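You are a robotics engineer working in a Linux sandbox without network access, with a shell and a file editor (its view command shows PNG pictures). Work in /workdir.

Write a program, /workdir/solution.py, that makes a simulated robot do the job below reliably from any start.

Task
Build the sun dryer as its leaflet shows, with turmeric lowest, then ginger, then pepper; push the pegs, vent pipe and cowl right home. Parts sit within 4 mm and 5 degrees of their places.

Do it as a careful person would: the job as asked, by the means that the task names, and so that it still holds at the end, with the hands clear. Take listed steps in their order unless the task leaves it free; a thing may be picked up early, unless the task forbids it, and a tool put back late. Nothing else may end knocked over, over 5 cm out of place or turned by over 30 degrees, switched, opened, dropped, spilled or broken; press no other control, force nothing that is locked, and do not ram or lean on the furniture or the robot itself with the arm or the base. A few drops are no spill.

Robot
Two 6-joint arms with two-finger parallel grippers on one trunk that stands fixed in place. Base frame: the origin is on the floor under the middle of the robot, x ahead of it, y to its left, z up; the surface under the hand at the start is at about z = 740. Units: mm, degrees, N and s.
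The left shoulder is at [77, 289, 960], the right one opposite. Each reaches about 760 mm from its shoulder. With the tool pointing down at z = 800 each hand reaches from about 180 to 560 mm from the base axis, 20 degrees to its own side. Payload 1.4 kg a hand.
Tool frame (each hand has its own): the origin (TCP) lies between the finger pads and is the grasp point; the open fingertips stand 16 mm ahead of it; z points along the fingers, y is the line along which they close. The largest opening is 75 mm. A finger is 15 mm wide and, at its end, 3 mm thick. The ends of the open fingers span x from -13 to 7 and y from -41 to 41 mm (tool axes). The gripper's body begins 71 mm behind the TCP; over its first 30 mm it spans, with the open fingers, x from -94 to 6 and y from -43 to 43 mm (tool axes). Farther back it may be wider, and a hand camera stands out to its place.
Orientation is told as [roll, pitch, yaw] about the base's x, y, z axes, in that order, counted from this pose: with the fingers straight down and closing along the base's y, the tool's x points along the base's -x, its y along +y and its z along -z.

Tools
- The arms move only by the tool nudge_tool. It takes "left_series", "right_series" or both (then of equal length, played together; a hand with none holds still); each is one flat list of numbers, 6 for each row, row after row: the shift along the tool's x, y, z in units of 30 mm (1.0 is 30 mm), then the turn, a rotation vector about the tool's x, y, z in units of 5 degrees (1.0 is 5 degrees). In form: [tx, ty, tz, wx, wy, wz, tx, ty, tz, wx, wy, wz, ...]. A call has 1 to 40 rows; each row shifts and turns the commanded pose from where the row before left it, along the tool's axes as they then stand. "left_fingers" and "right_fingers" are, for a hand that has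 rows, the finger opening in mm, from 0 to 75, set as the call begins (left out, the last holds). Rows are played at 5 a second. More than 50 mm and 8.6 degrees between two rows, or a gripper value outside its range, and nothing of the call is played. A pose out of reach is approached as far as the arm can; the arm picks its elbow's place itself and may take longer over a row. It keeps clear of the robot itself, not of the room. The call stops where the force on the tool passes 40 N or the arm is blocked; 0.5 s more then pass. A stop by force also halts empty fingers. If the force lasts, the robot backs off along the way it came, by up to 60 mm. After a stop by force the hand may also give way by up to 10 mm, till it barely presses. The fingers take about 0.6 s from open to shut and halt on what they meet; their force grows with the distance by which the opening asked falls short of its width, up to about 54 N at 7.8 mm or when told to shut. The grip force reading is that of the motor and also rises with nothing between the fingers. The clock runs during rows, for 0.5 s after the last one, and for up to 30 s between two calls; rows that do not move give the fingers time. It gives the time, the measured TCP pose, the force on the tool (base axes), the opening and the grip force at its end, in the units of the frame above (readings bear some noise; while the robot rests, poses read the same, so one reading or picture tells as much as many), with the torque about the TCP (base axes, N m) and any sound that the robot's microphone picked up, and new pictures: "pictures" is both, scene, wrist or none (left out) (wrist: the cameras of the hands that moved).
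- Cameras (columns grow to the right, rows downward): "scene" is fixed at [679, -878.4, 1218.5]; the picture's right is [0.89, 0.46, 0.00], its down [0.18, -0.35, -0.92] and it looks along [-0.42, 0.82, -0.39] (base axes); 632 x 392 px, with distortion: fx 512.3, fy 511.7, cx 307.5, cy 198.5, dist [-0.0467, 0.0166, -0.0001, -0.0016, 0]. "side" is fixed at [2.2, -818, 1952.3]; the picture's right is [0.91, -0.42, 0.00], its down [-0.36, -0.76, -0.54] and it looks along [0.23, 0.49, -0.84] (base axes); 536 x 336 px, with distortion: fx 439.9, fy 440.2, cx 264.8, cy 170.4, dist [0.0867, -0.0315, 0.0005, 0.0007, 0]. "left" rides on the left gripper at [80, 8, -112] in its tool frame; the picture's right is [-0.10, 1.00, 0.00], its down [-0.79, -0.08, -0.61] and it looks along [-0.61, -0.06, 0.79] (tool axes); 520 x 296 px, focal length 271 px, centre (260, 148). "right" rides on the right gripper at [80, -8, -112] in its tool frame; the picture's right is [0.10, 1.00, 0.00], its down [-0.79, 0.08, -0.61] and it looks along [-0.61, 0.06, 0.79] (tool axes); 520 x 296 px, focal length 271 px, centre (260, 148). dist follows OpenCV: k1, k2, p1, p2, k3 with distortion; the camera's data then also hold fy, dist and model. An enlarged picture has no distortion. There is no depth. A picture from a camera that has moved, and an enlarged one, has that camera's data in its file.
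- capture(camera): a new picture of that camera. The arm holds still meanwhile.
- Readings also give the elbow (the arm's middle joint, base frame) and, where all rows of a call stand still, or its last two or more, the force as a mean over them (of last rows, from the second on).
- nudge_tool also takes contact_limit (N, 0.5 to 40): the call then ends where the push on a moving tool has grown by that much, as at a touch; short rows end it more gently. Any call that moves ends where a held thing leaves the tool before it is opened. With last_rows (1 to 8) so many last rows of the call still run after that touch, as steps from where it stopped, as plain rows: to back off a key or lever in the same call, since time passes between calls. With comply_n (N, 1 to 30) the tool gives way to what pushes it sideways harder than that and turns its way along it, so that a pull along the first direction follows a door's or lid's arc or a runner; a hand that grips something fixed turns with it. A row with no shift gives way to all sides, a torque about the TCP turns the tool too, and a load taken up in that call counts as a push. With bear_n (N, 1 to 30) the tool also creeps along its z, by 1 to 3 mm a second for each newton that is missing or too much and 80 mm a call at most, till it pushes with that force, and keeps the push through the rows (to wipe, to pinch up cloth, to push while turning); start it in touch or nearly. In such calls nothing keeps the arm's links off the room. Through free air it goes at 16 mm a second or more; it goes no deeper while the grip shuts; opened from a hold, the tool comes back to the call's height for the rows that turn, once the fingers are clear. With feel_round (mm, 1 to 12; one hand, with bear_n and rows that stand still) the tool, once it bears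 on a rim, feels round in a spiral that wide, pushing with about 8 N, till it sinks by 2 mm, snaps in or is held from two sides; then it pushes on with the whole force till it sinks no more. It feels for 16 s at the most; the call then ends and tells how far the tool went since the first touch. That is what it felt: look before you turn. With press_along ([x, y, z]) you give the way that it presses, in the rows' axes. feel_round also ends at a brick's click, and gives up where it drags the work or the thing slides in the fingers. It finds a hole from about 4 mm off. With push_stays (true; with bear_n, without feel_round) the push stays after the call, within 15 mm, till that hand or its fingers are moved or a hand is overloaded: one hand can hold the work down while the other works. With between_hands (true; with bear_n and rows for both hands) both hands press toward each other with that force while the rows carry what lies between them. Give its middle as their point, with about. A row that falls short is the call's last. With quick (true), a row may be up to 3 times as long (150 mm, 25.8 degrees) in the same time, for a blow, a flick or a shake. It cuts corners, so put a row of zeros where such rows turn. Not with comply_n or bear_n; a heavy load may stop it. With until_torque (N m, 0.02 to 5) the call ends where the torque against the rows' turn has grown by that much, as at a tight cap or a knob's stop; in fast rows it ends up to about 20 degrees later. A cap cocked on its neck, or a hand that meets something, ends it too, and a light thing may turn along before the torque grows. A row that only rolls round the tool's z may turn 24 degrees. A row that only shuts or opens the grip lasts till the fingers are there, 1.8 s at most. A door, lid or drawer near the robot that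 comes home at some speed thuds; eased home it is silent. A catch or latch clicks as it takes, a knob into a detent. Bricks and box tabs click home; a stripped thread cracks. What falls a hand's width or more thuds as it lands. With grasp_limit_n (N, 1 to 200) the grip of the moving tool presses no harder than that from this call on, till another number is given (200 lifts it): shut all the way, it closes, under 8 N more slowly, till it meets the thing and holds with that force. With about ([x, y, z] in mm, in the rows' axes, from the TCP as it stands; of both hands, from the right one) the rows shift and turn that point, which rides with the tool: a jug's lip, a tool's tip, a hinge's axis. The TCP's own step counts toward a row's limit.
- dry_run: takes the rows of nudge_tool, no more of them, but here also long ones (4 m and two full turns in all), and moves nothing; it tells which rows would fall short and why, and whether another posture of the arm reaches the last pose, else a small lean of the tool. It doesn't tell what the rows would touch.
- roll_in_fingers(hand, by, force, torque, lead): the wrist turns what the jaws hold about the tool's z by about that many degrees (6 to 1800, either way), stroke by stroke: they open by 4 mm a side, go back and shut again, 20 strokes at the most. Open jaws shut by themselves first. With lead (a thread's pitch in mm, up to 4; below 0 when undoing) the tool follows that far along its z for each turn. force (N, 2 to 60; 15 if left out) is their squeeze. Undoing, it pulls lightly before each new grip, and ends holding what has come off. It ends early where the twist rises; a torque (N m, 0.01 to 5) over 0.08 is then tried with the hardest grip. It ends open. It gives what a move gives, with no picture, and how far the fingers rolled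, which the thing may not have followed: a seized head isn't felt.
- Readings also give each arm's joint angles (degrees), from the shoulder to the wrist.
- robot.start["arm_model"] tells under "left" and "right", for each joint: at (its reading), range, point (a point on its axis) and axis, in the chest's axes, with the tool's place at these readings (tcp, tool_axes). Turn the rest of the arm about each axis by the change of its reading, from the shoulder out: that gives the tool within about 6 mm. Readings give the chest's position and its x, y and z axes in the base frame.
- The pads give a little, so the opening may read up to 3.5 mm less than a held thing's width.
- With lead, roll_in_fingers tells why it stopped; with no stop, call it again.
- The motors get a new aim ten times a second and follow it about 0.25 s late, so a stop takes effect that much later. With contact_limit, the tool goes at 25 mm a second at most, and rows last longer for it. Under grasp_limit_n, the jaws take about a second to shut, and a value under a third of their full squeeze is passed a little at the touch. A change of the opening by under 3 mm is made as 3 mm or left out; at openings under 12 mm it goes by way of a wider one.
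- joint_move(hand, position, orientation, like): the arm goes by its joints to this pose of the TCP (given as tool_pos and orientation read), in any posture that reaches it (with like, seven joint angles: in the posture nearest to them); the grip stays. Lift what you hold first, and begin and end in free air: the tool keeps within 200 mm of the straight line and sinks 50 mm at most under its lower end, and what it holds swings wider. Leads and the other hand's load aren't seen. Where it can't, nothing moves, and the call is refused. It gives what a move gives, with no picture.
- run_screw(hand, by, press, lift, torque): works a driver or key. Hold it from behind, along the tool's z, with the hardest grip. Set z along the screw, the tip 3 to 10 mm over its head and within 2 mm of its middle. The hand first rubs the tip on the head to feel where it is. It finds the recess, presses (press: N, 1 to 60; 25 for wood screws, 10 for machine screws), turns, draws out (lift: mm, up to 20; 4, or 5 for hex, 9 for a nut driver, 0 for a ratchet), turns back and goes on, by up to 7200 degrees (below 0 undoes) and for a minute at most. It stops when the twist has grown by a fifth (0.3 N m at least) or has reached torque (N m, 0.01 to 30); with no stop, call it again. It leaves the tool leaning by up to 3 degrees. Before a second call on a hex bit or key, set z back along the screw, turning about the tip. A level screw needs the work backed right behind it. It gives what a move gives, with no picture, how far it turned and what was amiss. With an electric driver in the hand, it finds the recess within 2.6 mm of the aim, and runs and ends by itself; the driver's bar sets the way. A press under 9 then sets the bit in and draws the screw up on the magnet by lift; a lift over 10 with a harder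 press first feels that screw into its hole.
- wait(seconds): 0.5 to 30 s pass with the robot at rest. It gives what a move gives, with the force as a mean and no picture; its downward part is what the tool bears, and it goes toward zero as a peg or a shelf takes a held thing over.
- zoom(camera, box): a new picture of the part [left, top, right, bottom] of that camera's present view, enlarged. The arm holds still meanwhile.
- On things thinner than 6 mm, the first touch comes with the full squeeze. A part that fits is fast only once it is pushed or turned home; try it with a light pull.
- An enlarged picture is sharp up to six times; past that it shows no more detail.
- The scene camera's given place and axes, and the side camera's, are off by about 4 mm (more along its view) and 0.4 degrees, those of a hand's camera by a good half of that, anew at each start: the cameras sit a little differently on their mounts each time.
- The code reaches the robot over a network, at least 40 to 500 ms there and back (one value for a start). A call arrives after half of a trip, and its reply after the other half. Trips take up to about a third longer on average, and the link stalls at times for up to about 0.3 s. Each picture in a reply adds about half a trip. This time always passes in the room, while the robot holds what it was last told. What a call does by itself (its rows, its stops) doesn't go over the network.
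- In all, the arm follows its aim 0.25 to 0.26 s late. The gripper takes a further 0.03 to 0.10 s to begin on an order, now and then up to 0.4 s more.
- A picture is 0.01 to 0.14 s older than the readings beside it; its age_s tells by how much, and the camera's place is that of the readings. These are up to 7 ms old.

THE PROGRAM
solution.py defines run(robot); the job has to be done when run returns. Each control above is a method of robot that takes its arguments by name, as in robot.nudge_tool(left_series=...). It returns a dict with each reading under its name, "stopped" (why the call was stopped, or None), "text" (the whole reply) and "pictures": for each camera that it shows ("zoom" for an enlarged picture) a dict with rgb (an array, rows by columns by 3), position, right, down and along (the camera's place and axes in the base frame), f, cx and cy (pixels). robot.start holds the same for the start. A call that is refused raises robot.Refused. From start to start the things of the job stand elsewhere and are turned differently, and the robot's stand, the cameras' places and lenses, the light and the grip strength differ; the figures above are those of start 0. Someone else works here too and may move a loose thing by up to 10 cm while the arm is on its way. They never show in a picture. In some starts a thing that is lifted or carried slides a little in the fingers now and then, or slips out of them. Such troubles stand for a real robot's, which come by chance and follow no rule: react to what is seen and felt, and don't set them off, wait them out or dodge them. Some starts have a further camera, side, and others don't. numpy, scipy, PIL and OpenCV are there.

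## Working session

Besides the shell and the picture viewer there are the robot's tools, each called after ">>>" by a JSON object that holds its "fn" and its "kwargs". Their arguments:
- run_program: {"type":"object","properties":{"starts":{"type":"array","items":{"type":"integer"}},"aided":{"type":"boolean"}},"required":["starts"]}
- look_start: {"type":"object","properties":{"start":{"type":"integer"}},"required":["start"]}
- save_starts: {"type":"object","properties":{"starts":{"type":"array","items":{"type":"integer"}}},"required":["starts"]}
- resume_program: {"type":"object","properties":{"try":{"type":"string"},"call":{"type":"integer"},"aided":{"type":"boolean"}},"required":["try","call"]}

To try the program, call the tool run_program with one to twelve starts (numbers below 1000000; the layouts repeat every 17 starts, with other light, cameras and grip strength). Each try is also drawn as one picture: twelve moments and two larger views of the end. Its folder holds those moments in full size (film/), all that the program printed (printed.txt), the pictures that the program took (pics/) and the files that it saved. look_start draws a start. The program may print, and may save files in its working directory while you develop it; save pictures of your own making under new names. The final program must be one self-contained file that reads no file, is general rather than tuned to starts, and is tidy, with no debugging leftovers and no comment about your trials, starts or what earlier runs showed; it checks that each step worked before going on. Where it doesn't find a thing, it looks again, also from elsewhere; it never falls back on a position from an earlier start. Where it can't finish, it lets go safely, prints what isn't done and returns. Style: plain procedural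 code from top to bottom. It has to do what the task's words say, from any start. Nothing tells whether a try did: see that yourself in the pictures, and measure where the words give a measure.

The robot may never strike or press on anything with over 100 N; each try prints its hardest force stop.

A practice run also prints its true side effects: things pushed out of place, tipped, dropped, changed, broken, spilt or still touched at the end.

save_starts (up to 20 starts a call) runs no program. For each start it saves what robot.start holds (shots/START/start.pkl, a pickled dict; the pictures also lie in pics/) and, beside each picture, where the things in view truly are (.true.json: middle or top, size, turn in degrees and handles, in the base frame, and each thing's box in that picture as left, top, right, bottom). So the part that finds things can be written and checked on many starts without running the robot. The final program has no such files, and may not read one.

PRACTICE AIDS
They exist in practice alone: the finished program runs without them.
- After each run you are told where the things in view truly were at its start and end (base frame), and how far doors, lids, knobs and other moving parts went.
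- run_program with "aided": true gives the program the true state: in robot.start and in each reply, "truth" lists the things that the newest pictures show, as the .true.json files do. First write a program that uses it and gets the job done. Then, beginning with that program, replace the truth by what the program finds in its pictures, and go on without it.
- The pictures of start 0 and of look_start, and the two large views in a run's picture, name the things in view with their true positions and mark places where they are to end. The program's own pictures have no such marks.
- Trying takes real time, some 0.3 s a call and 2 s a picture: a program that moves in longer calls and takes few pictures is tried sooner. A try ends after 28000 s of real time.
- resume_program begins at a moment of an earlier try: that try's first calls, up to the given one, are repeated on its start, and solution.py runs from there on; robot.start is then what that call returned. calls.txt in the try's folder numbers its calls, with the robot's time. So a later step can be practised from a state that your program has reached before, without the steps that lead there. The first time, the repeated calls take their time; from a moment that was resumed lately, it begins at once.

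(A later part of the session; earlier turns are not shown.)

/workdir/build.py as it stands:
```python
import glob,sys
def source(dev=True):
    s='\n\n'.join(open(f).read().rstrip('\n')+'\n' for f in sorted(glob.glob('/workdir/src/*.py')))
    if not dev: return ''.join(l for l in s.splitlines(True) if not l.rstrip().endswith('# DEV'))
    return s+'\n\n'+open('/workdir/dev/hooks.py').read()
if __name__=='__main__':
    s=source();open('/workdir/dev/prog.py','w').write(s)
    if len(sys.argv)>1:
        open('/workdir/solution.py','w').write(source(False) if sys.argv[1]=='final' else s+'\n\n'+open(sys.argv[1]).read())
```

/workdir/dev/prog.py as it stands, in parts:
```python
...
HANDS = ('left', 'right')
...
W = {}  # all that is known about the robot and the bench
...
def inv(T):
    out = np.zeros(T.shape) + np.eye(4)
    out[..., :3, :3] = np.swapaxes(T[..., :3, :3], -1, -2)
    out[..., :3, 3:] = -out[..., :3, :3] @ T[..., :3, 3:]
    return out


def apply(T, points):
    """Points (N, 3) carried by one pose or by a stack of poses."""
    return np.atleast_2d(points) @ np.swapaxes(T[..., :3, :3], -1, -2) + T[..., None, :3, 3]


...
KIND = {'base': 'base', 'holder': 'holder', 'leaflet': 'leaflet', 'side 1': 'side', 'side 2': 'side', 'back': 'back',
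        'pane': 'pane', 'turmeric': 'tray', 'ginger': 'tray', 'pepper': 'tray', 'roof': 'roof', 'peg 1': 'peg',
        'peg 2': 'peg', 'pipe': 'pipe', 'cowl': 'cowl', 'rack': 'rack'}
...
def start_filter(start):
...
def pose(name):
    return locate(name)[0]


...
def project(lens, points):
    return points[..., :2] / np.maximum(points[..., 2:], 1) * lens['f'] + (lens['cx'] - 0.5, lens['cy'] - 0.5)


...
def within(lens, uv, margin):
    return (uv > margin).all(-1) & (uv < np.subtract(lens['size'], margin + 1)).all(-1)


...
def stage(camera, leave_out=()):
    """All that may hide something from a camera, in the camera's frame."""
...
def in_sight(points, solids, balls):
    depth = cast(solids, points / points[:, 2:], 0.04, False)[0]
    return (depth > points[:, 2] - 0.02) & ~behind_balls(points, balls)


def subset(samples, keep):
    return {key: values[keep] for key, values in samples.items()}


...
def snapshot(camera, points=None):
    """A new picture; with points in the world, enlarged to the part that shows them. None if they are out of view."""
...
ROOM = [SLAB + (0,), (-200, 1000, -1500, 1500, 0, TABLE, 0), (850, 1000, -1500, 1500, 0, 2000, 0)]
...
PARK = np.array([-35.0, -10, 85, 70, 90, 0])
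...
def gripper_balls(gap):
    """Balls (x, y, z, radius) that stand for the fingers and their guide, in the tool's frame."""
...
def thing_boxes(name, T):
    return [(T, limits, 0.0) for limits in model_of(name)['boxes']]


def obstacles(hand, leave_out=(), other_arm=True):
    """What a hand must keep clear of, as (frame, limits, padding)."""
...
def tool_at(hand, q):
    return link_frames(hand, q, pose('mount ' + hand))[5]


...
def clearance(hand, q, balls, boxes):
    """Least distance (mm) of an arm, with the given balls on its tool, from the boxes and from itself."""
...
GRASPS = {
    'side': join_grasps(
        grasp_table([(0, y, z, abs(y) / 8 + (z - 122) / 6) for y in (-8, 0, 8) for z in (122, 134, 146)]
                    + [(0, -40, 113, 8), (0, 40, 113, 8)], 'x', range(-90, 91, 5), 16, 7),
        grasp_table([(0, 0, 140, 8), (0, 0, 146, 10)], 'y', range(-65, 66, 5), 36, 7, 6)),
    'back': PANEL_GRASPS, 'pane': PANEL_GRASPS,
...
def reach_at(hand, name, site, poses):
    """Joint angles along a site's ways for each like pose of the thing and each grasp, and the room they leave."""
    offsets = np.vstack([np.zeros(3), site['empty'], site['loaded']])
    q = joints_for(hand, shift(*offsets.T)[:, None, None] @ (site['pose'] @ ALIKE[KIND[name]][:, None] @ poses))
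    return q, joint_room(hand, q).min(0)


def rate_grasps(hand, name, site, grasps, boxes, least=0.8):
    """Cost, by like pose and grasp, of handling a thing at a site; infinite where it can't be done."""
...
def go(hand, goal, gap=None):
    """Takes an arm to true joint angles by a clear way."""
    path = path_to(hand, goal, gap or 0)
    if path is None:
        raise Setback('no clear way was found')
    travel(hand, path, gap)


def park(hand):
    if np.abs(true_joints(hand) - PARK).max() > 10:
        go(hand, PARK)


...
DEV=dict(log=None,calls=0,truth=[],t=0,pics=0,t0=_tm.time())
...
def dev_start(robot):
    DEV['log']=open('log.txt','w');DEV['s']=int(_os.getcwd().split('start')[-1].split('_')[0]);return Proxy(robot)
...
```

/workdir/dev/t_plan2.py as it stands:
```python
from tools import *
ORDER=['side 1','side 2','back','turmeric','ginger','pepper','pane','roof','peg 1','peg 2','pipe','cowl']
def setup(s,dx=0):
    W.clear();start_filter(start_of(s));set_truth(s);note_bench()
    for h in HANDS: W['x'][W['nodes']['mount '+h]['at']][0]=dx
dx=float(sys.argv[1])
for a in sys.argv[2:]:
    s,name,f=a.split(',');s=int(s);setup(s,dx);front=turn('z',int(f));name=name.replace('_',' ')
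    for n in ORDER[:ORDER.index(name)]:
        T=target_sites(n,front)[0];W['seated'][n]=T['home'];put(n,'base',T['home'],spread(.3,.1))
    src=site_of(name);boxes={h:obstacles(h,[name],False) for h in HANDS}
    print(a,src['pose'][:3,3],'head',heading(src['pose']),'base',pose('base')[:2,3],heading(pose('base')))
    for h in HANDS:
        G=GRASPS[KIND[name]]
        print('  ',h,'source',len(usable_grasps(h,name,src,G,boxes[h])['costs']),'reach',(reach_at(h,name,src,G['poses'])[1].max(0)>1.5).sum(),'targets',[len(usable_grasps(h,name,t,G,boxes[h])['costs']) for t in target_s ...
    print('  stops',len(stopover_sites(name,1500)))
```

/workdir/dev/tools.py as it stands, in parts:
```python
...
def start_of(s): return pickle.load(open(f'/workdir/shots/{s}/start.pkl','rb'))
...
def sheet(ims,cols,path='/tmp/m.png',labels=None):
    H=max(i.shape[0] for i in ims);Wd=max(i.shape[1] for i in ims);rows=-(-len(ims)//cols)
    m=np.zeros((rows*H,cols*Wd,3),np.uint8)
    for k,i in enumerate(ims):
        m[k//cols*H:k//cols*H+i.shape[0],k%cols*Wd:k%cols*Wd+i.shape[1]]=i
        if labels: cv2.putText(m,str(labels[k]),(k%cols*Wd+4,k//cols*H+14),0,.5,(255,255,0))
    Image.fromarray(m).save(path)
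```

```bash
cd /workdir/dev && cat >> t_plan2.py <<'E'
    for h in HANDS:
        G=GRASPS[KIND[name]];G=subset(G,reach_at(h,name,src,G['poses'])[1].max(0)>1.5)
        if not len(G['costs']): continue
        o=[]
        groups={'slab':[(np.eye(4),np.array(ROOM[0],float),0.)],'table':[(np.eye(4),np.array(ROOM[1],float),0.)],'none':[]}
        for n in W['things']:
            if n!=name: groups[n]=thing_boxes(n,pose(n))
        for n,b in groups.items():
            c=np.isfinite(rate_grasps(h,name,src,G,b).min(0)).sum()
            if c<len(G['costs'])*.9 or n=='none': o.append(f'{n}:{c}')
        print('     ',h,len(G['costs']),o)
E
python3 t_plan2.py 0 0,turmeric,0 16,turmeric,0 0,peg_2,0 2,peg_2,0 3,peg_1,180 4,peg_2,0  11,pipe,0 13,pipe,0 14,pipe,0 16,pipe,0 | grep -v "stops\|source"
```

```text
0,turmeric,0 [212. 137. 740.] head -102.0 base [401. -89.] -98.00000000000001
      left 583 ['slab:234', 'table:286', 'none:288', 'pepper:288', 'ginger:288', 'cowl:288', 'pipe:288', 'leaflet:288', 'peg 1:288', 'peg 2:288', 'base:288', 'side 1:288', 'side 2:288', 'holder:288', 'roof:288', 'back:288', 'pane:288']
      right 330 ['slab:90', 'table:186', 'none:186', 'pepper:186', 'ginger:186', 'cowl:186', 'pipe:186', 'leaflet:186', 'peg 1:186', 'peg 2:186', 'base:186', 'side 1:186', 'side 2:186', 'holder:186', 'roof:186', 'back:186', 'pane:186']
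16,turmeric,0 [257. 357. 740.] head 179.0 base [398. -25.] -86.0
      left 486 ['slab:155', 'table:220', 'none:222', 'pepper:222', 'cowl:222', 'ginger:222', 'leaflet:222', 'pipe:222', 'peg 1:222', 'base:222', 'peg 2:222', 'side 1:222', 'side 2:222', 'holder:222', 'roof:222', 'back:222', 'pane:222']
0,peg_2,0 [219.61 -70.15 747.  ] head 131.0 base [401. -89.] -98.00000000000001
      left 96 ['slab:24', 'table:66', 'none:96', 'side 2:83', 'roof:63', 'pane:81']
      right 277 ['slab:118', 'table:156', 'none:258', 'pepper:180', 'turmeric:207', 'ginger:200', 'base:177', 'side 2:135', 'roof:99', 'pane:140']
2,peg_2,0 [ 318.46 -101.67  747.  ] head 173.0 base [447.  26.] -92.99999999999999
      left 90 ['slab:42', 'table:48', 'none:78', 'pepper:78', 'cowl:78', 'ginger:78', 'pipe:78', 'turmeric:78', 'peg 1:78', 'base:78', 'side 1:78', 'roof:24', 'side 2:36', 'holder:78', 'back:78', 'pane:78']
      right 120 ['slab:84', 'table:84', 'none:120', 'base:89', 'roof:24', 'side 2:36']
3,peg_1,180 [283.2  -68.21 747.  ] head -161.0 base [ 453. -126.] 0.0
      left 246 ['slab:141', 'table:160', 'none:246', 'pepper:171', 'ginger:180', 'turmeric:202', 'base:214', 'side 2:104', 'roof:72', 'pane:149']
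      right 114 ['slab:54', 'table:80', 'none:114', 'pepper:60', 'ginger:60', 'turmeric:82', 'base:94', 'side 2:48', 'roof:30', 'pane:57']
4,peg_2,0 [ 215.94 -256.15  747.  ] head 23.0 base [ 424. -133.] -97.0
      left 128 ['slab:0', 'table:0', 'none:0', 'pepper:0', 'cowl:0', 'turmeric:0', 'ginger:0', 'pipe:0', 'leaflet:0', 'base:0', 'peg 1:0', 'side 1:0', 'side 2:0', 'holder:0', 'roof:0', 'back:0', 'pane:0']
      right 254 ['slab:60', 'table:24', 'none:60', 'pepper:6', 'cowl:60', 'turmeric:24', 'ginger:12', 'pipe:60', 'leaflet:60', 'base:22', 'peg 1:60', 'side 1:60', 'side 2:0', 'holder:60', 'roof:0', 'back:54', 'pane:0']
11,pipe,0 [564.64 -85.32 754.6 ] head 171.86989764584402 base [ 446. -155.] -89.99999999999999
      right 54 ['slab:23', 'table:9', 'none:23', 'pepper:0', 'ginger:9', 'cowl:23', 'turmeric:18', 'base:23', 'peg 1:23', 'peg 2:23', 'side 1:5', 'side 2:23', 'roof:0', 'holder:23', 'back:0', 'pane:23']
13,pipe,0 [538.2    7.71 754.6 ] head -83.13311945069032 base [ 480. -173.] -84.0
      left 14 ['slab:0', 'table:0', 'none:0', 'pepper:0', 'cowl:0', 'ginger:0', 'turmeric:0', 'peg 1:0', 'base:0', 'peg 2:0', 'side 1:0', 'side 2:0', 'roof:0', 'back:0', 'pane:0', 'holder:0']
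14,pipe,0 [564.9   58.62 754.6 ] head -93.57633437499736 base [430.   8.] -92.99999999999999
      left 66 ['slab:27', 'table:12', 'none:27', 'pepper:12', 'cowl:27', 'turmeric:24', 'ginger:16', 'leaflet:23', 'peg 1:27', 'base:27', 'peg 2:27', 'side 1:4', 'roof:0', 'side 2:27', 'holder:27', 'back:2', 'pane:27']
16,pipe,0 [547.5  104.38 754.6 ] head 14.036243467926479 base [398. -25.] -86.0
      left 86 ['slab:73', 'table:42', 'none:73', 'pepper:4', 'turmeric:21', 'cowl:73', 'ginger:10', 'leaflet:73', 'peg 1:65', 'base:37', 'peg 2:73', 'side 1:44', 'side 2:11', 'holder:73', 'roof:0', 'back:0', 'pane:73']
      right 104 ['slab:45', 'table:15', 'none:45', 'pepper:6', 'turmeric:0', 'cowl:45', 'ginger:0', 'leaflet:45', 'peg 1:21', 'base:10', 'peg 2:45', 'side 1:10', 'side 2:39', 'holder:45', 'roof:0', 'back:0', 'pane:39']
```

```bash
cd /workdir/dev
cat > /tmp/v.py <<'E'
from tools import *
ims=[];lab=[]
for s in (0,3,7,12,13,16):
    st=start_of(s);ims.append(st['pictures']['scene']['rgb']);lab.append(s)
sheet(ims,2,labels=lab)
E
PYTHONPATH=. python3 /tmp/v.py; ls ../runs/022*/snap | head -30 | tr '\n' ' '; ls ../runs
```

```text
002_start1
003_start0
004_start1
005_start0
006_start15
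006_start6
006_start8
007_start15
007_start6
008_start0
009_start0
009_start10
009_start3
011_start14
011_start5
012_start14
013_start14
014_start15
014_start2
014_start5
015_start2
016_start5
017_start5
018_start5
019_start5
020_start5
021_start5
022_start5Traceback (most recent call last):
  File "/tmp/v.py", line 1, in <module>
    from tools import *
  File "/workdir/dev/tools.py", line 5, in <module>
    import prog
  File "/workdir/dev/prog.py", line 12, in <module>
    import cv2
ModuleNotFoundError: No module named 'cv2'
ls: cannot access '../runs/022*/snap': No such file or directory
```

View /tmp/m.png

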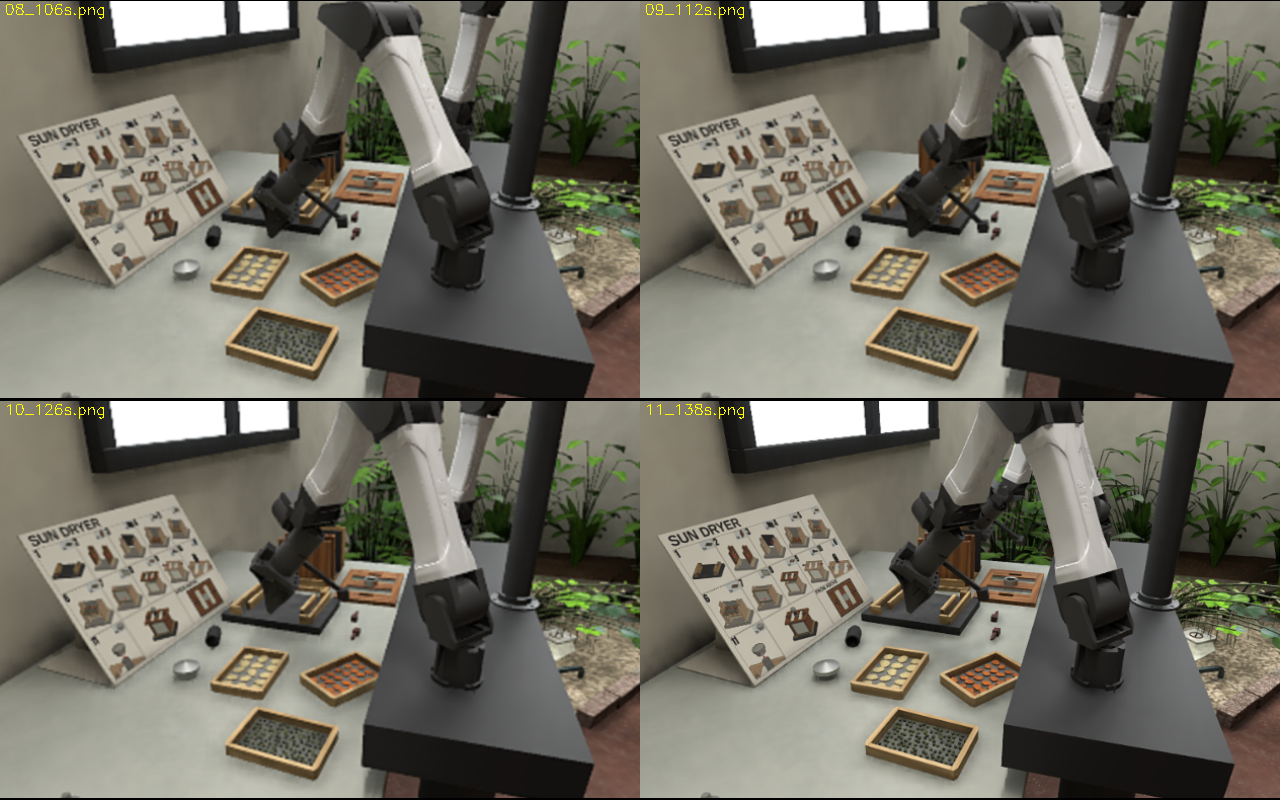

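```bash
cd /workdir/dev && cp /tmp/v.py t_v.py && python3 t_v.py
```

```text
(no output)
```

View /tmp/m.png

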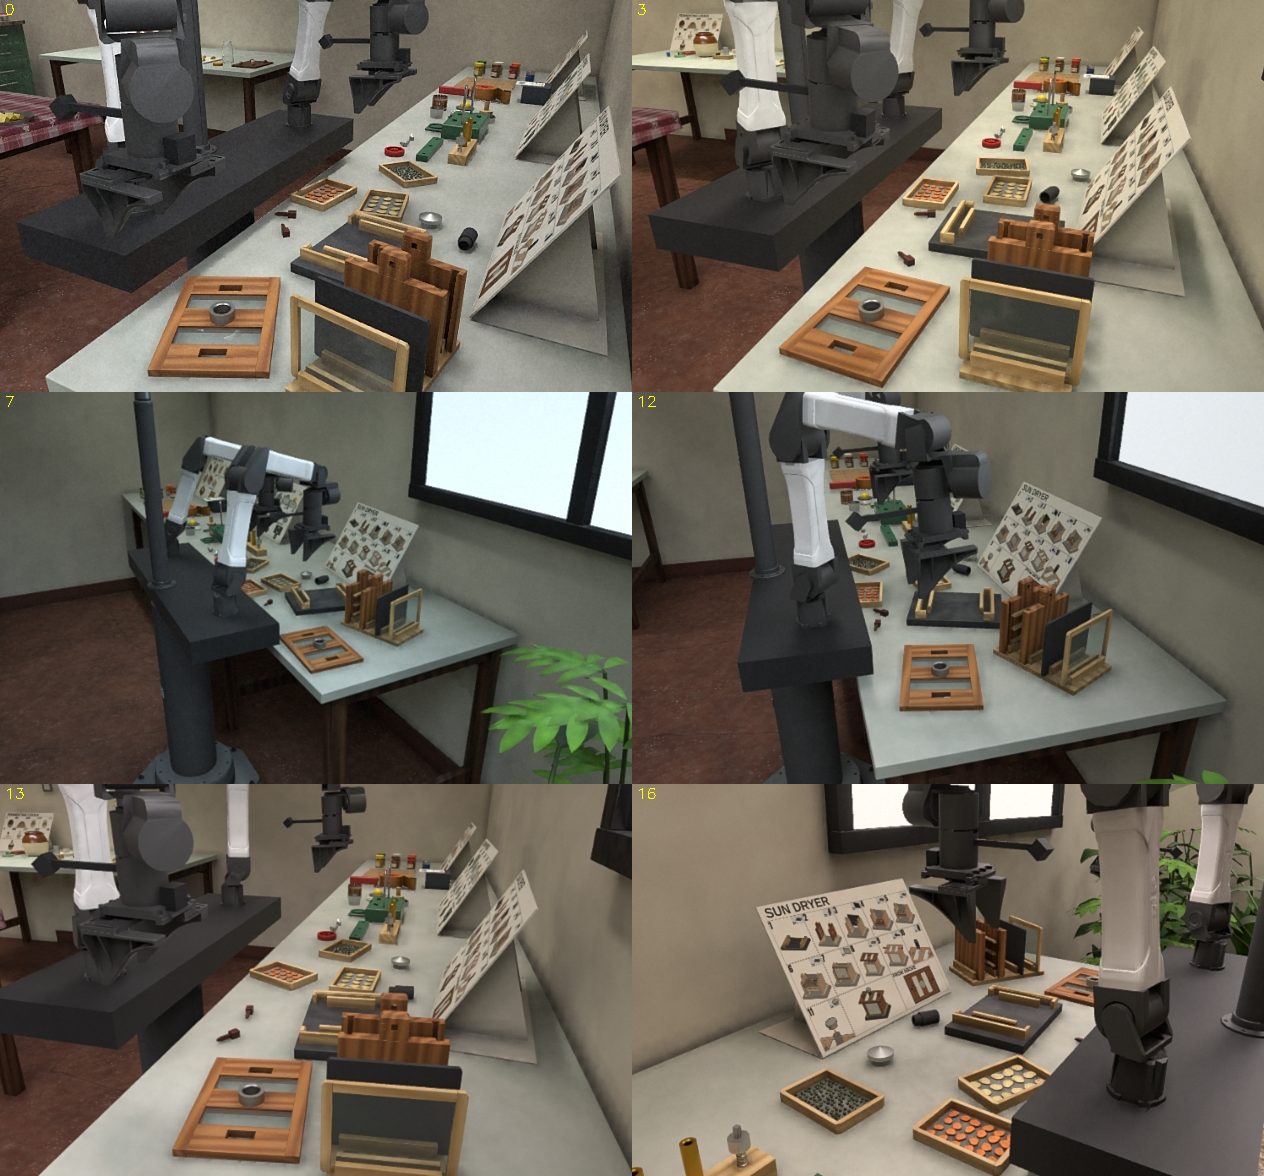

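```bash
cd /workdir/dev && cat > t_survey.py <<'E'
from tools import *
W.clear();start_filter(start_of(0))
for h in HANDS: W['state'][h]=dict(q=PARK.copy(),play=0.,gap=12.)
W['unseen']=[(0,900,-900,900,0,925,0),(580,900,-900,900,0,1015,0)]
X,Y=np.meshgrid(np.arange(170,651,20.),np.arange(-560,561,20.));P=np.column_stack([X.ravel(),Y.ravel(),np.full(X.size,745.)])
h='left';N=60000;r=np.random.default_rng(1)
q=np.column_stack([r.uniform(-50,65,N),r.uniform(-35,40,N),r.uniform(45,110,N),r.uniform(30,80,N),r.uniform(60,120,N),r.uniform(-108,108,N)])
q=np.round(q/5)*5
c=clearance(h,q,gripper_balls(12),obstacles(h));q=q[c>30]
E=tool_at(h,q)@W['nodes']['eye left']['pose'];ok=(E[:,2,2]<-.6)&(E[:,2,3]>1080);q=q[ok][:1500];print(len(q))
V=[];D=[]
for k in q:
    W['state'][h]=dict(q=k,play=0.,gap=12.);sc=stage(h);p=apply(sc['to_camera'],P)
    s=(p[:,2]>20)&within(W['cameras'][h],project(W['cameras'][h],p),18)
    v=np.zeros(len(P));v[s]=in_sight(p[s],sc['solids'],sc['balls'])
    d=inv(sc['to_camera'])[:3,3]-P;n=np.linalg.norm(d,axis=1)
    V.append(v*np.clip((d[:,2]/n-.45)/.4,0,1)*np.clip(480/p[:,2],0,1)**2)
V=np.array(V);V=V+V.reshape(len(V),*X.shape)[:,::-1].reshape(len(V),-1)
f=lambda t:(1-np.exp(-t/1.2)).mean(-1)
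for n in (4,5):
    S=[]
    for it in range(n*4):
        if len(S)==n: S.pop(0)
        S.append(f(V[S].sum(0)+V).argmax())
    t=V[S].sum(0);print(n,f(t),t.min(),np.percentile(t,[2,10,50]))
    for k in S:
        T=tool_at(h,q[k]);E=T@W['nodes']['eye left']['pose'];print('  ',q[k].astype(int).tolist(),T[:3,3].round(),E[:3,3].round(),E[:3,2])
print(t.reshape(X.shape)[:29:2,::2].round(1))
E
time python3 t_survey.py
```

```text
1500
4 0.8067006447419303 0.2329409833283145 [0.91 1.22 2.26]
   [-35, -5, 80, 80, 90, -95] [ 298.  521. 1131.] [ 223.  566. 1237.] [ 0.54 -0.36 -0.76]
   [-5, -5, 90, 80, 110, -100] [ 348.  423. 1101.] [ 330.  456. 1233.] [ 0.12 -0.28 -0.95]
   [60, 20, 75, 60, 110, -100] [ 372.  -47. 1058.] [ 382.    1. 1185.] [-0.11 -0.36 -0.93]
   [40, -10, 95, 70, 120, -100] [ 368.  198. 1130.] [ 344.  231. 1261.] [ 0.14 -0.26 -0.96]
5 0.8736286710076361 1.0 [1.   1.8  2.81]
   [50, 40, 50, 70, 120, -100] [ 479.  -12. 1045.] [ 469.   15. 1179.] [ 0.04 -0.21 -0.98]
   [0, 0, 80, 80, 115, -75] [ 369.  409. 1131.] [ 309.  433. 1252.] [ 0.44 -0.21 -0.87]
   [60, 20, 75, 60, 110, -100] [ 372.  -47. 1058.] [ 382.    1. 1185.] [-0.11 -0.36 -0.93]
   [40, -10, 95, 70, 120, -100] [ 368.  198. 1130.] [ 344.  231. 1261.] [ 0.14 -0.26 -0.96]
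   [-5, -5, 85, 75, 115, -105] [ 373.  437. 1145.] [ 339.  455. 1277.] [ 0.24 -0.17 -0.96]
[[1.  1.  1.2 1.2 1.2 1.2 1.2 1.4 1.5 1.5 2.2 1.8 1.7]
 [1.  1.  1.3 1.3 1.3 2.2 2.2 2.2 2.6 2.5 2.3 2.2 2.1]
 [1.  2.  2.3 3.3 3.3 3.3 2.3 2.2 2.5 2.6 2.5 2.4 2.2]
 [2.  2.  3.4 3.4 3.3 3.3 3.3 2.2 2.1 2.7 2.6 2.5 1.9]
 [3.  3.  3.4 3.4 3.4 3.4 2.5 2.5 2.2 2.9 2.8 2.6 2. ]
 [3.  2.9 2.9 3.5 3.5 2.6 2.6 3.3 3.9 2.4 3.  2.2 2.1]
 [2.9 2.9 2.9 2.9 2.7 2.7 2.7 3.4 2.6 2.8 3.2 1.7 1.6]
 [2.9 2.9 2.9 2.  2.8 2.8 2.7 2.6 4.1 3.  3.6 1.8 1.7]
 [2.  2.  2.  2.  1.9 3.8 3.7 4.  4.3 3.2 3.8 2.7 1.8]
 [2.  2.9 2.9 3.9 2.8 2.8 2.9 4.  3.3 4.3 2.8 2.7 2.6]
 [2.8 3.9 3.9 3.9 3.9 3.8 3.  2.5 3.3 4.3 3.8 2.7 2.6]
 [1.9 2.9 3.  2.  2.  2.  4.  3.4 3.4 3.3 3.3 2.2 2.2]
 [1.9 1.9 1.  3.  3.  3.8 3.8 4.7 4.4 2.4 3.3 3.3 2.2]
 [1.  2.  2.  3.  3.8 3.8 3.  3.  3.4 3.4 3.3 3.3 2.2]
 [2.  2.  2.  3.6 3.5 4.  4.  4.  3.4 3.4 3.4 3.3 3.2]]
real	0m6.142s
user	0m5.307s
sys	0m0.167s
```

```bash
cd /workdir && cat > dev/run4.py <<'E'
SURVEY_TEST=[[-10,-5,85,78,105,-100],[15,-5,90,75,115,-90],[40,-10,95,70,120,-100],[60,20,75,60,110,-100],[45,35,55,70,110,-100],[25,5,85,75,90,0],[35,10,80,70,75,90]]
def run(robot):
    W['robot']=robot=dev_start(robot);start_filter(robot.start)
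    W['unseen']=[(0,900,-900,900,0,925,0),(580,900,-900,900,0,1015,0)]
    pics=[];truth=list(robot.start['truth'])
    for h in HANDS: go(h,PARK,12)
    pics.append(snapshot('scene'));truth+=DEV['truth']
    for h in HANDS:
        for q in SURVEY_TEST:
            go(h,np.array(q,float));pics.append(snapshot(h));truth+=DEV['truth']
        park(h)
    _pk.dump(({k:v for k,v in W.items() if k!='robot'},pics,truth),open('survey.pkl','wb'))
E
python3 build.py dev/run4.py
```

```text
(no output)
```

>>> {"fn": "run_program", "kwargs": {"starts": [17,18,19,20,21,22,23,24,25], "aided": true}}

```text
start 17: the program ran to its end; ended at 79 s after 33 calls; force stops 0; side effects: none; picture: runs/023_start17/film.png
truly, at the start (base frame, mm): slate dryer base middle [401.0, -89.0, 760.0], turned -98.0 degrees; dryer side middle [540.0, -285.0, 832.0], turned -101.0 degrees; dryer side middle [530.0, -334.0, 832.0], turned 79.0 degrees; black back panel middle [518.0, -398.0, 814.0], turned -11.0 degrees; turmeric tray middle [212.0, 137.0, 749.0], turned -102.0 degrees; ginger tray middle [360.0, 134.0, 749.0], turned -81.0 degrees; pepper tray middle [348.0, 360.0, 749.0], turned -43.0 degrees; framed front pane middle [509.0, -447.0, 814.0], turned -11.0 degrees; glazed dryer roof middle [281.0, -374.0, 754.0], turned -64.0 degrees; roof peg middle [216.0, -66.0, 747.0], turned 131.0 degrees; roof peg middle [183.0, -1.0, 747.0], turned -157.0 degrees; black vent pipe middle [563.0, 43.0, 754.0], turned -92.0 degrees; vent cowl middle [476.0, 101.0, 754.0], turned -147.0 degrees; panel holder middle [525.0, -363.0, 756.0], turned -101.0 degrees; sun dryer leaflet middle [711.0, 12.0, 873.0], turned -90.0 degrees
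truly, at the end (base frame, mm): slate dryer base middle [401.0, -89.0, 760.0], turned -98.0 degrees; dryer side middle [540.0, -285.0, 832.0], turned -101.0 degrees; dryer side middle [530.0, -334.0, 832.0], turned 79.0 degrees; black back panel middle [518.0, -398.0, 814.0], turned -11.0 degrees; turmeric tray middle [212.0, 137.0, 749.0], turned -102.0 degrees; ginger tray middle [360.0, 134.0, 749.0], turned -81.0 degrees; pepper tray middle [348.0, 360.0, 749.0], turned -43.0 degrees; framed front pane middle [509.0, -447.0, 814.0], turned -11.0 degrees; glazed dryer roof middle [281.0, -374.0, 754.0], turned -64.0 degrees; roof peg middle [216.0, -66.0, 747.0], turned 131.0 degrees; roof peg middle [183.0, -1.0, 747.0], turned -157.0 degrees; black vent pipe middle [563.0, 43.0, 754.0], turned -92.0 degrees; vent cowl middle [476.0, 101.0, 754.0], turned -147.0 degrees; press spindle middle [445.0, 545.0, 785.0], turned -90.0 degrees; red handwheel middle [260.0, 525.0, 748.0], turned -90.0 degrees; brass column middle [445.0, 605.0, 792.0], turned -90.0 degrees

start 18: the program ran to its end; ended at 95 s after 33 calls; force stops 0; side effects: none; picture: runs/023_start18/film.png
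truly, at the start (base frame, mm): slate dryer base middle [485.0, -80.0, 760.0], turned 69.0 degrees; dryer side middle [609.0, -291.0, 832.0], turned -112.0 degrees; dryer side middle [590.0, -338.0, 832.0], turned 68.0 degrees; black back panel middle [566.0, -398.0, 814.0], turned -22.0 degrees; turmeric tray middle [337.0, 176.0, 749.0], turned 162.0 degrees; ginger tray middle [501.0, 157.0, 749.0], turned -86.0 degrees; pepper tray middle [385.0, 371.0, 749.0], turned 82.0 degrees; framed front pane middle [547.0, -444.0, 814.0], turned -22.0 degrees; glazed dryer roof middle [356.0, -403.0, 754.0], turned -97.0 degrees; roof peg middle [291.0, 32.0, 747.0], turned 11.0 degrees; roof peg middle [318.0, -119.0, 747.0], turned -176.0 degrees; black vent pipe middle [617.0, 193.0, 754.0], turned -61.0 degrees; vent cowl middle [601.0, 283.0, 754.0], turned -101.0 degrees; panel holder middle [579.0, -365.0, 756.0], turned -112.0 degrees
truly, at the end (base frame, mm): slate dryer base middle [485.0, -80.0, 760.0], turned 69.0 degrees; dryer side middle [609.0, -291.0, 832.0], turned -112.0 degrees; dryer side middle [590.0, -338.0, 832.0], turned 68.0 degrees; black back panel middle [566.0, -398.0, 814.0], turned -22.0 degrees; turmeric tray middle [337.0, 176.0, 749.0], turned 162.0 degrees; ginger tray middle [501.0, 157.0, 749.0], turned -86.0 degrees; pepper tray middle [385.0, 371.0, 749.0], turned 82.0 degrees; framed front pane middle [547.0, -444.0, 814.0], turned -22.0 degrees; glazed dryer roof middle [356.0, -403.0, 754.0], turned -97.0 degrees; roof peg middle [291.0, 32.0, 747.0], turned 11.0 degrees; roof peg middle [318.0, -119.0, 747.0], turned -176.0 degrees; black vent pipe middle [617.0, 193.0, 754.0], turned -61.0 degrees; vent cowl middle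 [601.0, 283.0, 754.0], turned -101.0 degrees; red handwheel middle [360.0, 525.0, 748.0], turned -90.0 degrees; wing nut middle [365.0, 615.0, 749.0], turned -120.0 degrees; press spindle middle [545.0, 545.0, 785.0], turned -90.0 degrees

start 19: the program ran to its end; ended at 76 s after 33 calls; force stops 0; side effects: none; picture: runs/023_start19/film.png
truly, at the start (base frame, mm): slate dryer base middle [447.0, 26.0, 760.0], turned -93.0 degrees; dryer side middle [508.0, -221.0, 832.0], turned -97.0 degrees; dryer side middle [502.0, -270.0, 832.0], turned 83.0 degrees; black back panel middle [494.0, -335.0, 814.0], turned -7.0 degrees; turmeric tray middle [254.0, 191.0, 749.0], turned -92.0 degrees; ginger tray middle [404.0, 273.0, 749.0], turned -66.0 degrees; pepper tray middle [488.0, 483.0, 749.0], turned 107.0 degrees; framed front pane middle [487.0, -385.0, 814.0], turned -7.0 degrees; glazed dryer roof middle [302.0, -246.0, 754.0], turned -87.0 degrees; roof peg middle [309.0, 57.0, 747.0], turned -73.0 degrees; roof peg middle [313.0, -101.0, 747.0], turned 173.0 degrees; black vent pipe middle [541.0, 249.0, 754.0], turned 5.0 degrees; vent cowl middle [571.0, 352.0, 754.0], turned -89.0 degrees; panel holder middle [498.0, -300.0, 756.0], turned -97.0 degrees; red handwheel middle [310.0, 625.0, 748.0], turned -90.0 degrees; sun dryer leaflet middle [752.0, 165.0, 873.0], turned -94.0 degrees
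truly, at the end (base frame, mm): slate dryer base middle [447.0, 26.0, 760.0], turned -93.0 degrees; dryer side middle [508.0, -221.0, 832.0], turned -97.0 degrees; dryer side middle [502.0, -270.0, 832.0], turned 83.0 degrees; black back panel middle [494.0, -335.0, 814.0], turned -7.0 degrees; turmeric tray middle [254.0, 191.0, 749.0], turned -92.0 degrees; ginger tray middle [404.0, 273.0, 749.0], turned -66.0 degrees; pepper tray middle [488.0, 483.0, 749.0], turned 107.0 degrees; framed front pane middle [487.0, -385.0, 814.0], turned -7.0 degrees; glazed dryer roof middle [302.0, -246.0, 754.0], turned -87.0 degrees; roof peg middle [309.0, 57.0, 747.0], turned -73.0 degrees; roof peg middle [313.0, -101.0, 747.0], turned 173.0 degrees; black vent pipe middle [541.0, 249.0, 754.0], turned 5.0 degrees; vent cowl middle [571.0, 352.0, 754.0], turned -89.0 degrees; red handwheel middle [310.0, 625.0, 748.0], turned -90.0 degrees; press spindle middle [495.0, 645.0, 785.0], turned -90.0 degrees; panel holder middle [498.0, -300.0, 756.0], turned -97.0 degrees

start 20: the program ran to its end; ended at 87 s after 33 calls; force stops 0; side effects: none; picture: runs/023_start20/film.png
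truly, at the start (base frame, mm): slate dryer base middle [453.0, -126.0, 760.0], turned 0.0 degrees; dryer side middle [553.0, -325.0, 832.0], turned -92.0 degrees; dryer side middle [551.0, -375.0, 832.0], turned 88.0 degrees; black back panel middle [549.0, -440.0, 814.0], turned -2.0 degrees; turmeric tray middle [259.0, 39.0, 749.0], turned -89.0 degrees; ginger tray middle [429.0, 110.0, 749.0], turned -89.0 degrees; pepper tray middle [384.0, 272.0, 749.0], turned 12.0 degrees; framed front pane middle [547.0, -490.0, 814.0], turned -2.0 degrees; glazed dryer roof middle [320.0, -436.0, 754.0], turned -95.0 degrees; roof peg middle [278.0, -70.0, 747.0], turned -161.0 degrees; roof peg middle [304.0, -257.0, 747.0], turned 142.0 degrees; black vent pipe middle [528.0, 105.0, 754.0], turned 70.0 degrees; vent cowl middle [589.0, 261.0, 754.0], turned -1.0 degrees; panel holder middle [550.0, -405.0, 756.0], turned -92.0 degrees; red handwheel middle [310.0, 475.0, 748.0], turned -90.0 degrees; sun dryer leaflet middle [694.0, -19.0, 873.0], turned -93.0 degrees
truly, at the end (base frame, mm): slate dryer base middle [453.0, -126.0, 760.0], turned 0.0 degrees; dryer side middle [553.0, -325.0, 832.0], turned -92.0 degrees; dryer side middle [551.0, -375.0, 832.0], turned 88.0 degrees; black back panel middle [549.0, -440.0, 814.0], turned -2.0 degrees; turmeric tray middle [259.0, 39.0, 749.0], turned -89.0 degrees; ginger tray middle [429.0, 110.0, 749.0], turned -89.0 degrees; pepper tray middle [384.0, 272.0, 749.0], turned 12.0 degrees; framed front pane middle [547.0, -490.0, 814.0], turned -2.0 degrees; glazed dryer roof middle [320.0, -436.0, 754.0], turned -95.0 degrees; roof peg middle [278.0, -70.0, 747.0], turned -161.0 degrees; roof peg middle [304.0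, -257.0, 747.0], turned 142.0 degrees; black vent pipe middle [528.0, 105.0, 754.0], turned 70.0 degrees; vent cowl middle [589.0, 261.0, 754.0], turned -1.0 degrees; red handwheel middle [310.0, 475.0, 748.0], turned -90.0 degrees; wing nut middle [315.0, 565.0, 749.0], turned -120.0 degrees; press spindle middle [495.0, 495.0, 785.0], turned -90.0 degrees

start 21: the program ran to its end; ended at 83 s after 33 calls; force stops 0; side effects: none; picture: runs/023_start21/film.png
truly, at the start (base frame, mm): slate dryer base middle [424.0, -133.0, 760.0], turned -97.0 degrees; dryer side middle [495.0, -321.0, 832.0], turned -87.0 degrees; dryer side middle [497.0, -371.0, 832.0], turned 93.0 degrees; black back panel middle [500.0, -436.0, 814.0], turned 3.0 degrees; turmeric tray middle [223.0, 107.0, 749.0], turned 101.0 degrees; ginger tray middle [367.0, 94.0, 749.0], turned -89.0 degrees; pepper tray middle [349.0, 278.0, 749.0], turned -163.0 degrees; framed front pane middle [503.0, -486.0, 814.0], turned 3.0 degrees; glazed dryer roof middle [309.0, -409.0, 754.0], turned -90.0 degrees; roof peg middle [267.0, -177.0, 747.0], turned -29.0 degrees; roof peg middle [221.0, -254.0, 747.0], turned 23.0 degrees; black vent pipe middle [531.0, 45.0, 754.0], turned -74.0 degrees; vent cowl middle [501.0, 218.0, 754.0], turned 146.0 degrees; panel holder middle [498.0, -401.0, 756.0], turned -87.0 degrees
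truly, at the end (base frame, mm): slate dryer base middle [424.0, -133.0, 760.0], turned -97.0 degrees; dryer side middle [495.0, -321.0, 832.0], turned -87.0 degrees; dryer side middle [497.0, -371.0, 832.0], turned 93.0 degrees; black back panel middle [500.0, -436.0, 814.0], turned 3.0 degrees; turmeric tray middle [223.0, 107.0, 749.0], turned 101.0 degrees; ginger tray middle [367.0, 94.0, 749.0], turned -89.0 degrees; pepper tray middle [349.0, 278.0, 749.0], turned -163.0 degrees; framed front pane middle [503.0, -486.0, 814.0], turned 3.0 degrees; glazed dryer roof middle [309.0, -409.0, 754.0], turned -90.0 degrees; roof peg middle [267.0, -177.0, 747.0], turned -29.0 degrees; roof peg middle [221.0, -254.0, 747.0], turned 23.0 degrees; black vent pipe middle [531.0, 45.0, 754.0], turned -74.0 degrees; vent cowl middle [501.0, 218.0, 754.0], turned 146.0 degrees; press spindle middle [445.0, 495.0, 785.0], turned -90.0 degrees; brass column middle [445.0, 555.0, 792.0], turned -90.0 degrees; red handwheel middle [260.0, 475.0, 748.0], turned -90.0 degrees

start 22: the program ran to its end; ended at 78 s after 33 calls; force stops 0; side effects: none; picture: runs/023_start22/film.png
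truly, at the start (base frame, mm): slate dryer base middle [448.0, -73.0, 760.0], turned 178.0 degrees; dryer side middle [448.0, -252.0, 832.0], turned -88.0 degrees; dryer side middle [449.0, -302.0, 832.0], turned 92.0 degrees; black back panel middle [452.0, -367.0, 814.0], turned 2.0 degrees; turmeric tray middle [239.0, 173.0, 749.0], turned 54.0 degrees; ginger tray middle [409.0, 201.0, 749.0], turned -90.0 degrees; pepper tray middle [289.0, 365.0, 749.0], turned 175.0 degrees; framed front pane middle [453.0, -417.0, 814.0], turned 2.0 degrees; glazed dryer roof middle [273.0, -296.0, 754.0], turned -89.0 degrees; roof peg middle [257.0, 4.0, 747.0], turned 84.0 degrees; roof peg middle [274.0, -94.0, 747.0], turned -90.0 degrees; black vent pipe middle [539.0, 102.0, 754.0], turned -69.0 degrees; vent cowl middle [524.0, 237.0, 754.0], turned -167.0 degrees; panel holder middle [450.0, -332.0, 756.0], turned -88.0 degrees; sun dryer leaflet middle [705.0, 95.0, 873.0], turned -94.0 degrees
truly, at the end (base frame, mm): slate dryer base middle [448.0, -73.0, 760.0], turned 178.0 degrees; dryer side middle [448.0, -252.0, 832.0], turned -88.0 degrees; dryer side middle [449.0, -302.0, 832.0], turned 92.0 degrees; black back panel middle [452.0, -367.0, 814.0], turned 2.0 degrees; turmeric tray middle [239.0, 173.0, 749.0], turned 54.0 degrees; ginger tray middle [409.0, 201.0, 749.0], turned -90.0 degrees; pepper tray middle [289.0, 365.0, 749.0], turned 175.0 degrees; framed front pane middle [453.0, -417.0, 814.0], turned 2.0 degrees; glazed dryer roof middle [273.0, -296.0, 754.0], turned -89.0 degrees; roof peg middle [257.0, 4.0, 747.0], turned 84.0 degrees; roof peg middle [274.0, -94.0, 747.0], turned -90.0 degrees; black vent pipe middle [539.0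, 102.0, 754.0], turned -69.0 degrees; vent cowl middle [524.0, 237.0, 754.0], turned -167.0 degrees; press spindle middle [445.0, 595.0, 785.0], turned -90.0 degrees; red handwheel middle [260.0, 575.0, 748.0], turned -90.0 degrees; brass column middle [445.0, 655.0, 792.0], turned -90.0 degrees

start 23: the program ran to its end; ended at 81 s after 33 calls; force stops 0; side effects: none; picture: runs/023_start23/film.png
truly, at the start (base frame, mm): slate dryer base middle [467.0, -128.0, 760.0], turned -34.0 degrees; dryer side middle [559.0, -345.0, 832.0], turned -84.0 degrees; dryer side middle [565.0, -395.0, 832.0], turned 96.0 degrees; black back panel middle [572.0, -460.0, 814.0], turned 6.0 degrees; turmeric tray middle [293.0, 117.0, 749.0], turned -77.0 degrees; ginger tray middle [475.0, 120.0, 749.0], turned -102.0 degrees; pepper tray middle [427.0, 342.0, 749.0], turned 91.0 degrees; framed front pane middle [577.0, -509.0, 814.0], turned 6.0 degrees; glazed dryer roof middle [310.0, -409.0, 754.0], turned -99.0 degrees; roof peg middle [233.0, -72.0, 747.0], turned 174.0 degrees; roof peg middle [275.0, -223.0, 747.0], turned -150.0 degrees; black vent pipe middle [584.0, 166.0, 754.0], turned 33.0 degrees; vent cowl middle [577.0, 301.0, 754.0], turned -60.0 degrees; red handwheel middle [310.0, 475.0, 748.0], turned -90.0 degrees; panel holder middle [568.0, -425.0, 756.0], turned -84.0 degrees; press spindle middle [495.0, 495.0, 785.0], turned -90.0 degrees
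truly, at the end (base frame, mm): slate dryer base middle [467.0, -128.0, 760.0], turned -34.0 degrees; dryer side middle [559.0, -345.0, 832.0], turned -84.0 degrees; dryer side middle [565.0, -395.0, 832.0], turned 96.0 degrees; black back panel middle [572.0, -460.0, 814.0], turned 6.0 degrees; turmeric tray middle [293.0, 117.0, 749.0], turned -77.0 degrees; ginger tray middle [475.0, 120.0, 749.0], turned -102.0 degrees; pepper tray middle [427.0, 342.0, 749.0], turned 91.0 degrees; framed front pane middle [577.0, -509.0, 814.0], turned 6.0 degrees; glazed dryer roof middle [310.0, -409.0, 754.0], turned -99.0 degrees; roof peg middle [233.0, -72.0, 747.0], turned 174.0 degrees; roof peg middle [275.0, -223.0, 747.0], turned -150.0 degrees; black vent pipe middle [584.0, 166.0, 754.0], turned 33.0 degrees; vent cowl middle [577.0, 301.0, 754.0], turned -60.0 degrees; red handwheel middle [310.0, 475.0, 748.0], turned -90.0 degrees; press spindle middle [495.0, 495.0, 785.0], turned -90.0 degrees; wing nut middle [315.0, 565.0, 749.0], turned -120.0 degrees

start 24: the program ran to its end; ended at 88 s after 33 calls; force stops 0; side effects: none; picture: runs/023_start24/film.png
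truly, at the start (base frame, mm): slate dryer base middle [474.0, -126.0, 760.0], turned 167.0 degrees; dryer side middle [511.0, -311.0, 832.0], turned -72.0 degrees; dryer side middle [526.0, -359.0, 832.0], turned 108.0 degrees; black back panel middle [545.0, -421.0, 814.0], turned 18.0 degrees; turmeric tray middle [284.0, 105.0, 749.0], turned -85.0 degrees; ginger tray middle [419.0, 106.0, 749.0], turned -81.0 degrees; pepper tray middle [397.0, 346.0, 749.0], turned 38.0 degrees; framed front pane middle [560.0, -469.0, 814.0], turned 18.0 degrees; glazed dryer roof middle [293.0, -420.0, 754.0], turned -94.0 degrees; roof peg middle [294.0, -54.0, 747.0], turned -147.0 degrees; roof peg middle [234.0, -209.0, 747.0], turned -96.0 degrees; black vent pipe middle [567.0, 45.0, 754.0], turned 13.0 degrees; vent cowl middle [538.0, 123.0, 754.0], turned -55.0 degrees; panel holder middle [535.0, -387.0, 756.0], turned -72.0 degrees; red handwheel middle [310.0, 475.0, 748.0], turned -90.0 degrees
truly, at the end (base frame, mm): slate dryer base middle [474.0, -126.0, 760.0], turned 167.0 degrees; dryer side middle [511.0, -311.0, 832.0], turned -72.0 degrees; dryer side middle [526.0, -359.0, 832.0], turned 108.0 degrees; black back panel middle [545.0, -421.0, 814.0], turned 18.0 degrees; turmeric tray middle [284.0, 105.0, 749.0], turned -85.0 degrees; ginger tray middle [419.0, 106.0, 749.0], turned -81.0 degrees; pepper tray middle [397.0, 346.0, 749.0], turned 38.0 degrees; framed front pane middle [560.0, -469.0, 814.0], turned 18.0 degrees; glazed dryer roof middle [293.0, -420.0, 754.0], turned -94.0 degrees; roof peg middle [294.0, -54.0, 747.0], turned -147.0 degrees; roof peg middle [234.0, -209.0, 747.0], turned -96.0 degrees; black vent pipe middle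 [567.0, 45.0, 754.0], turned 13.0 degrees; vent cowl middle [538.0, 123.0, 754.0], turned -55.0 degrees; red handwheel middle [310.0, 475.0, 748.0], turned -90.0 degrees; press spindle middle [495.0, 495.0, 785.0], turned -90.0 degrees; wing nut middle [315.0, 565.0, 749.0], turned -120.0 degrees

start 25: the program ran to its end; ended at 82 s after 33 calls; force stops 0; side effects: none; picture: runs/023_start25/film.png
truly, at the start (base frame, mm): slate dryer base middle [471.0, -190.0, 760.0], turned 26.0 degrees; dryer side middle [598.0, -387.0, 832.0], turned -96.0 degrees; dryer side middle [592.0, -437.0, 832.0], turned 84.0 degrees; black back panel middle [585.0, -502.0, 814.0], turned -6.0 degrees; turmeric tray middle [278.0, 58.0, 749.0], turned 135.0 degrees; ginger tray middle [435.0, 55.0, 749.0], turned -90.0 degrees; pepper tray middle [311.0, 216.0, 749.0], turned 4.0 degrees; framed front pane middle [579.0, -551.0, 814.0], turned -6.0 degrees; glazed dryer roof middle [357.0, -501.0, 754.0], turned -87.0 degrees; roof peg middle [251.0, -56.0, 747.0], turned -6.0 degrees; roof peg middle [280.0, -313.0, 747.0], turned -1.0 degrees; black vent pipe middle [544.0, -5.0, 754.0], turned -129.0 degrees; vent cowl middle [565.0, 136.0, 754.0], turned 134.0 degrees; red handwheel middle [310.0, 425.0, 748.0], turned -90.0 degrees
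truly, at the end (base frame, mm): slate dryer base middle [471.0, -190.0, 760.0], turned 26.0 degrees; dryer side middle [598.0, -387.0, 832.0], turned -96.0 degrees; dryer side middle [592.0, -437.0, 832.0], turned 84.0 degrees; black back panel middle [585.0, -502.0, 814.0], turned -6.0 degrees; turmeric tray middle [278.0, 58.0, 749.0], turned 135.0 degrees; ginger tray middle [435.0, 55.0, 749.0], turned -90.0 degrees; pepper tray middle [311.0, 216.0, 749.0], turned 4.0 degrees; framed front pane middle [579.0, -551.0, 814.0], turned -6.0 degrees; glazed dryer roof middle [357.0, -501.0, 754.0], turned -87.0 degrees; roof peg middle [251.0, -56.0, 747.0], turned -6.0 degrees; roof peg middle [280.0, -313.0, 747.0], turned -1.0 degrees; black vent pipe middle [544.0, -5.0, 754.0], turned -129.0 degrees; vent cowl middle [565.0, 136.0, 754.0], turned 134.0 degrees; red handwheel middle [310.0, 425.0, 748.0], turned -90.0 degrees; wing nut middle [315.0, 515.0, 749.0], turned -120.0 degrees; press spindle middle [495.0, 445.0, 785.0], turned -90.0 degrees
```

```bash
cd /workdir/dev && cat >> tools.py <<'E'
def load_survey(s):
    f=sorted(glob.glob(f'/workdir/runs/*_start{s}/survey.pkl'))[-1]
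    d,pics,truth=pickle.load(open(f,'rb'));W.clear();W.update(d);return pics,truth
E
cat > t_v.py <<'E'
from tools import *
pics,_=load_survey(int(sys.argv[1]))
sheet([cv2.resize(p['rgb'],(390,222),interpolation=cv2.INTER_AREA) for p in pics],4,labels=range(15))
E
python3 t_v.py 19
```

```text
(no output)
```

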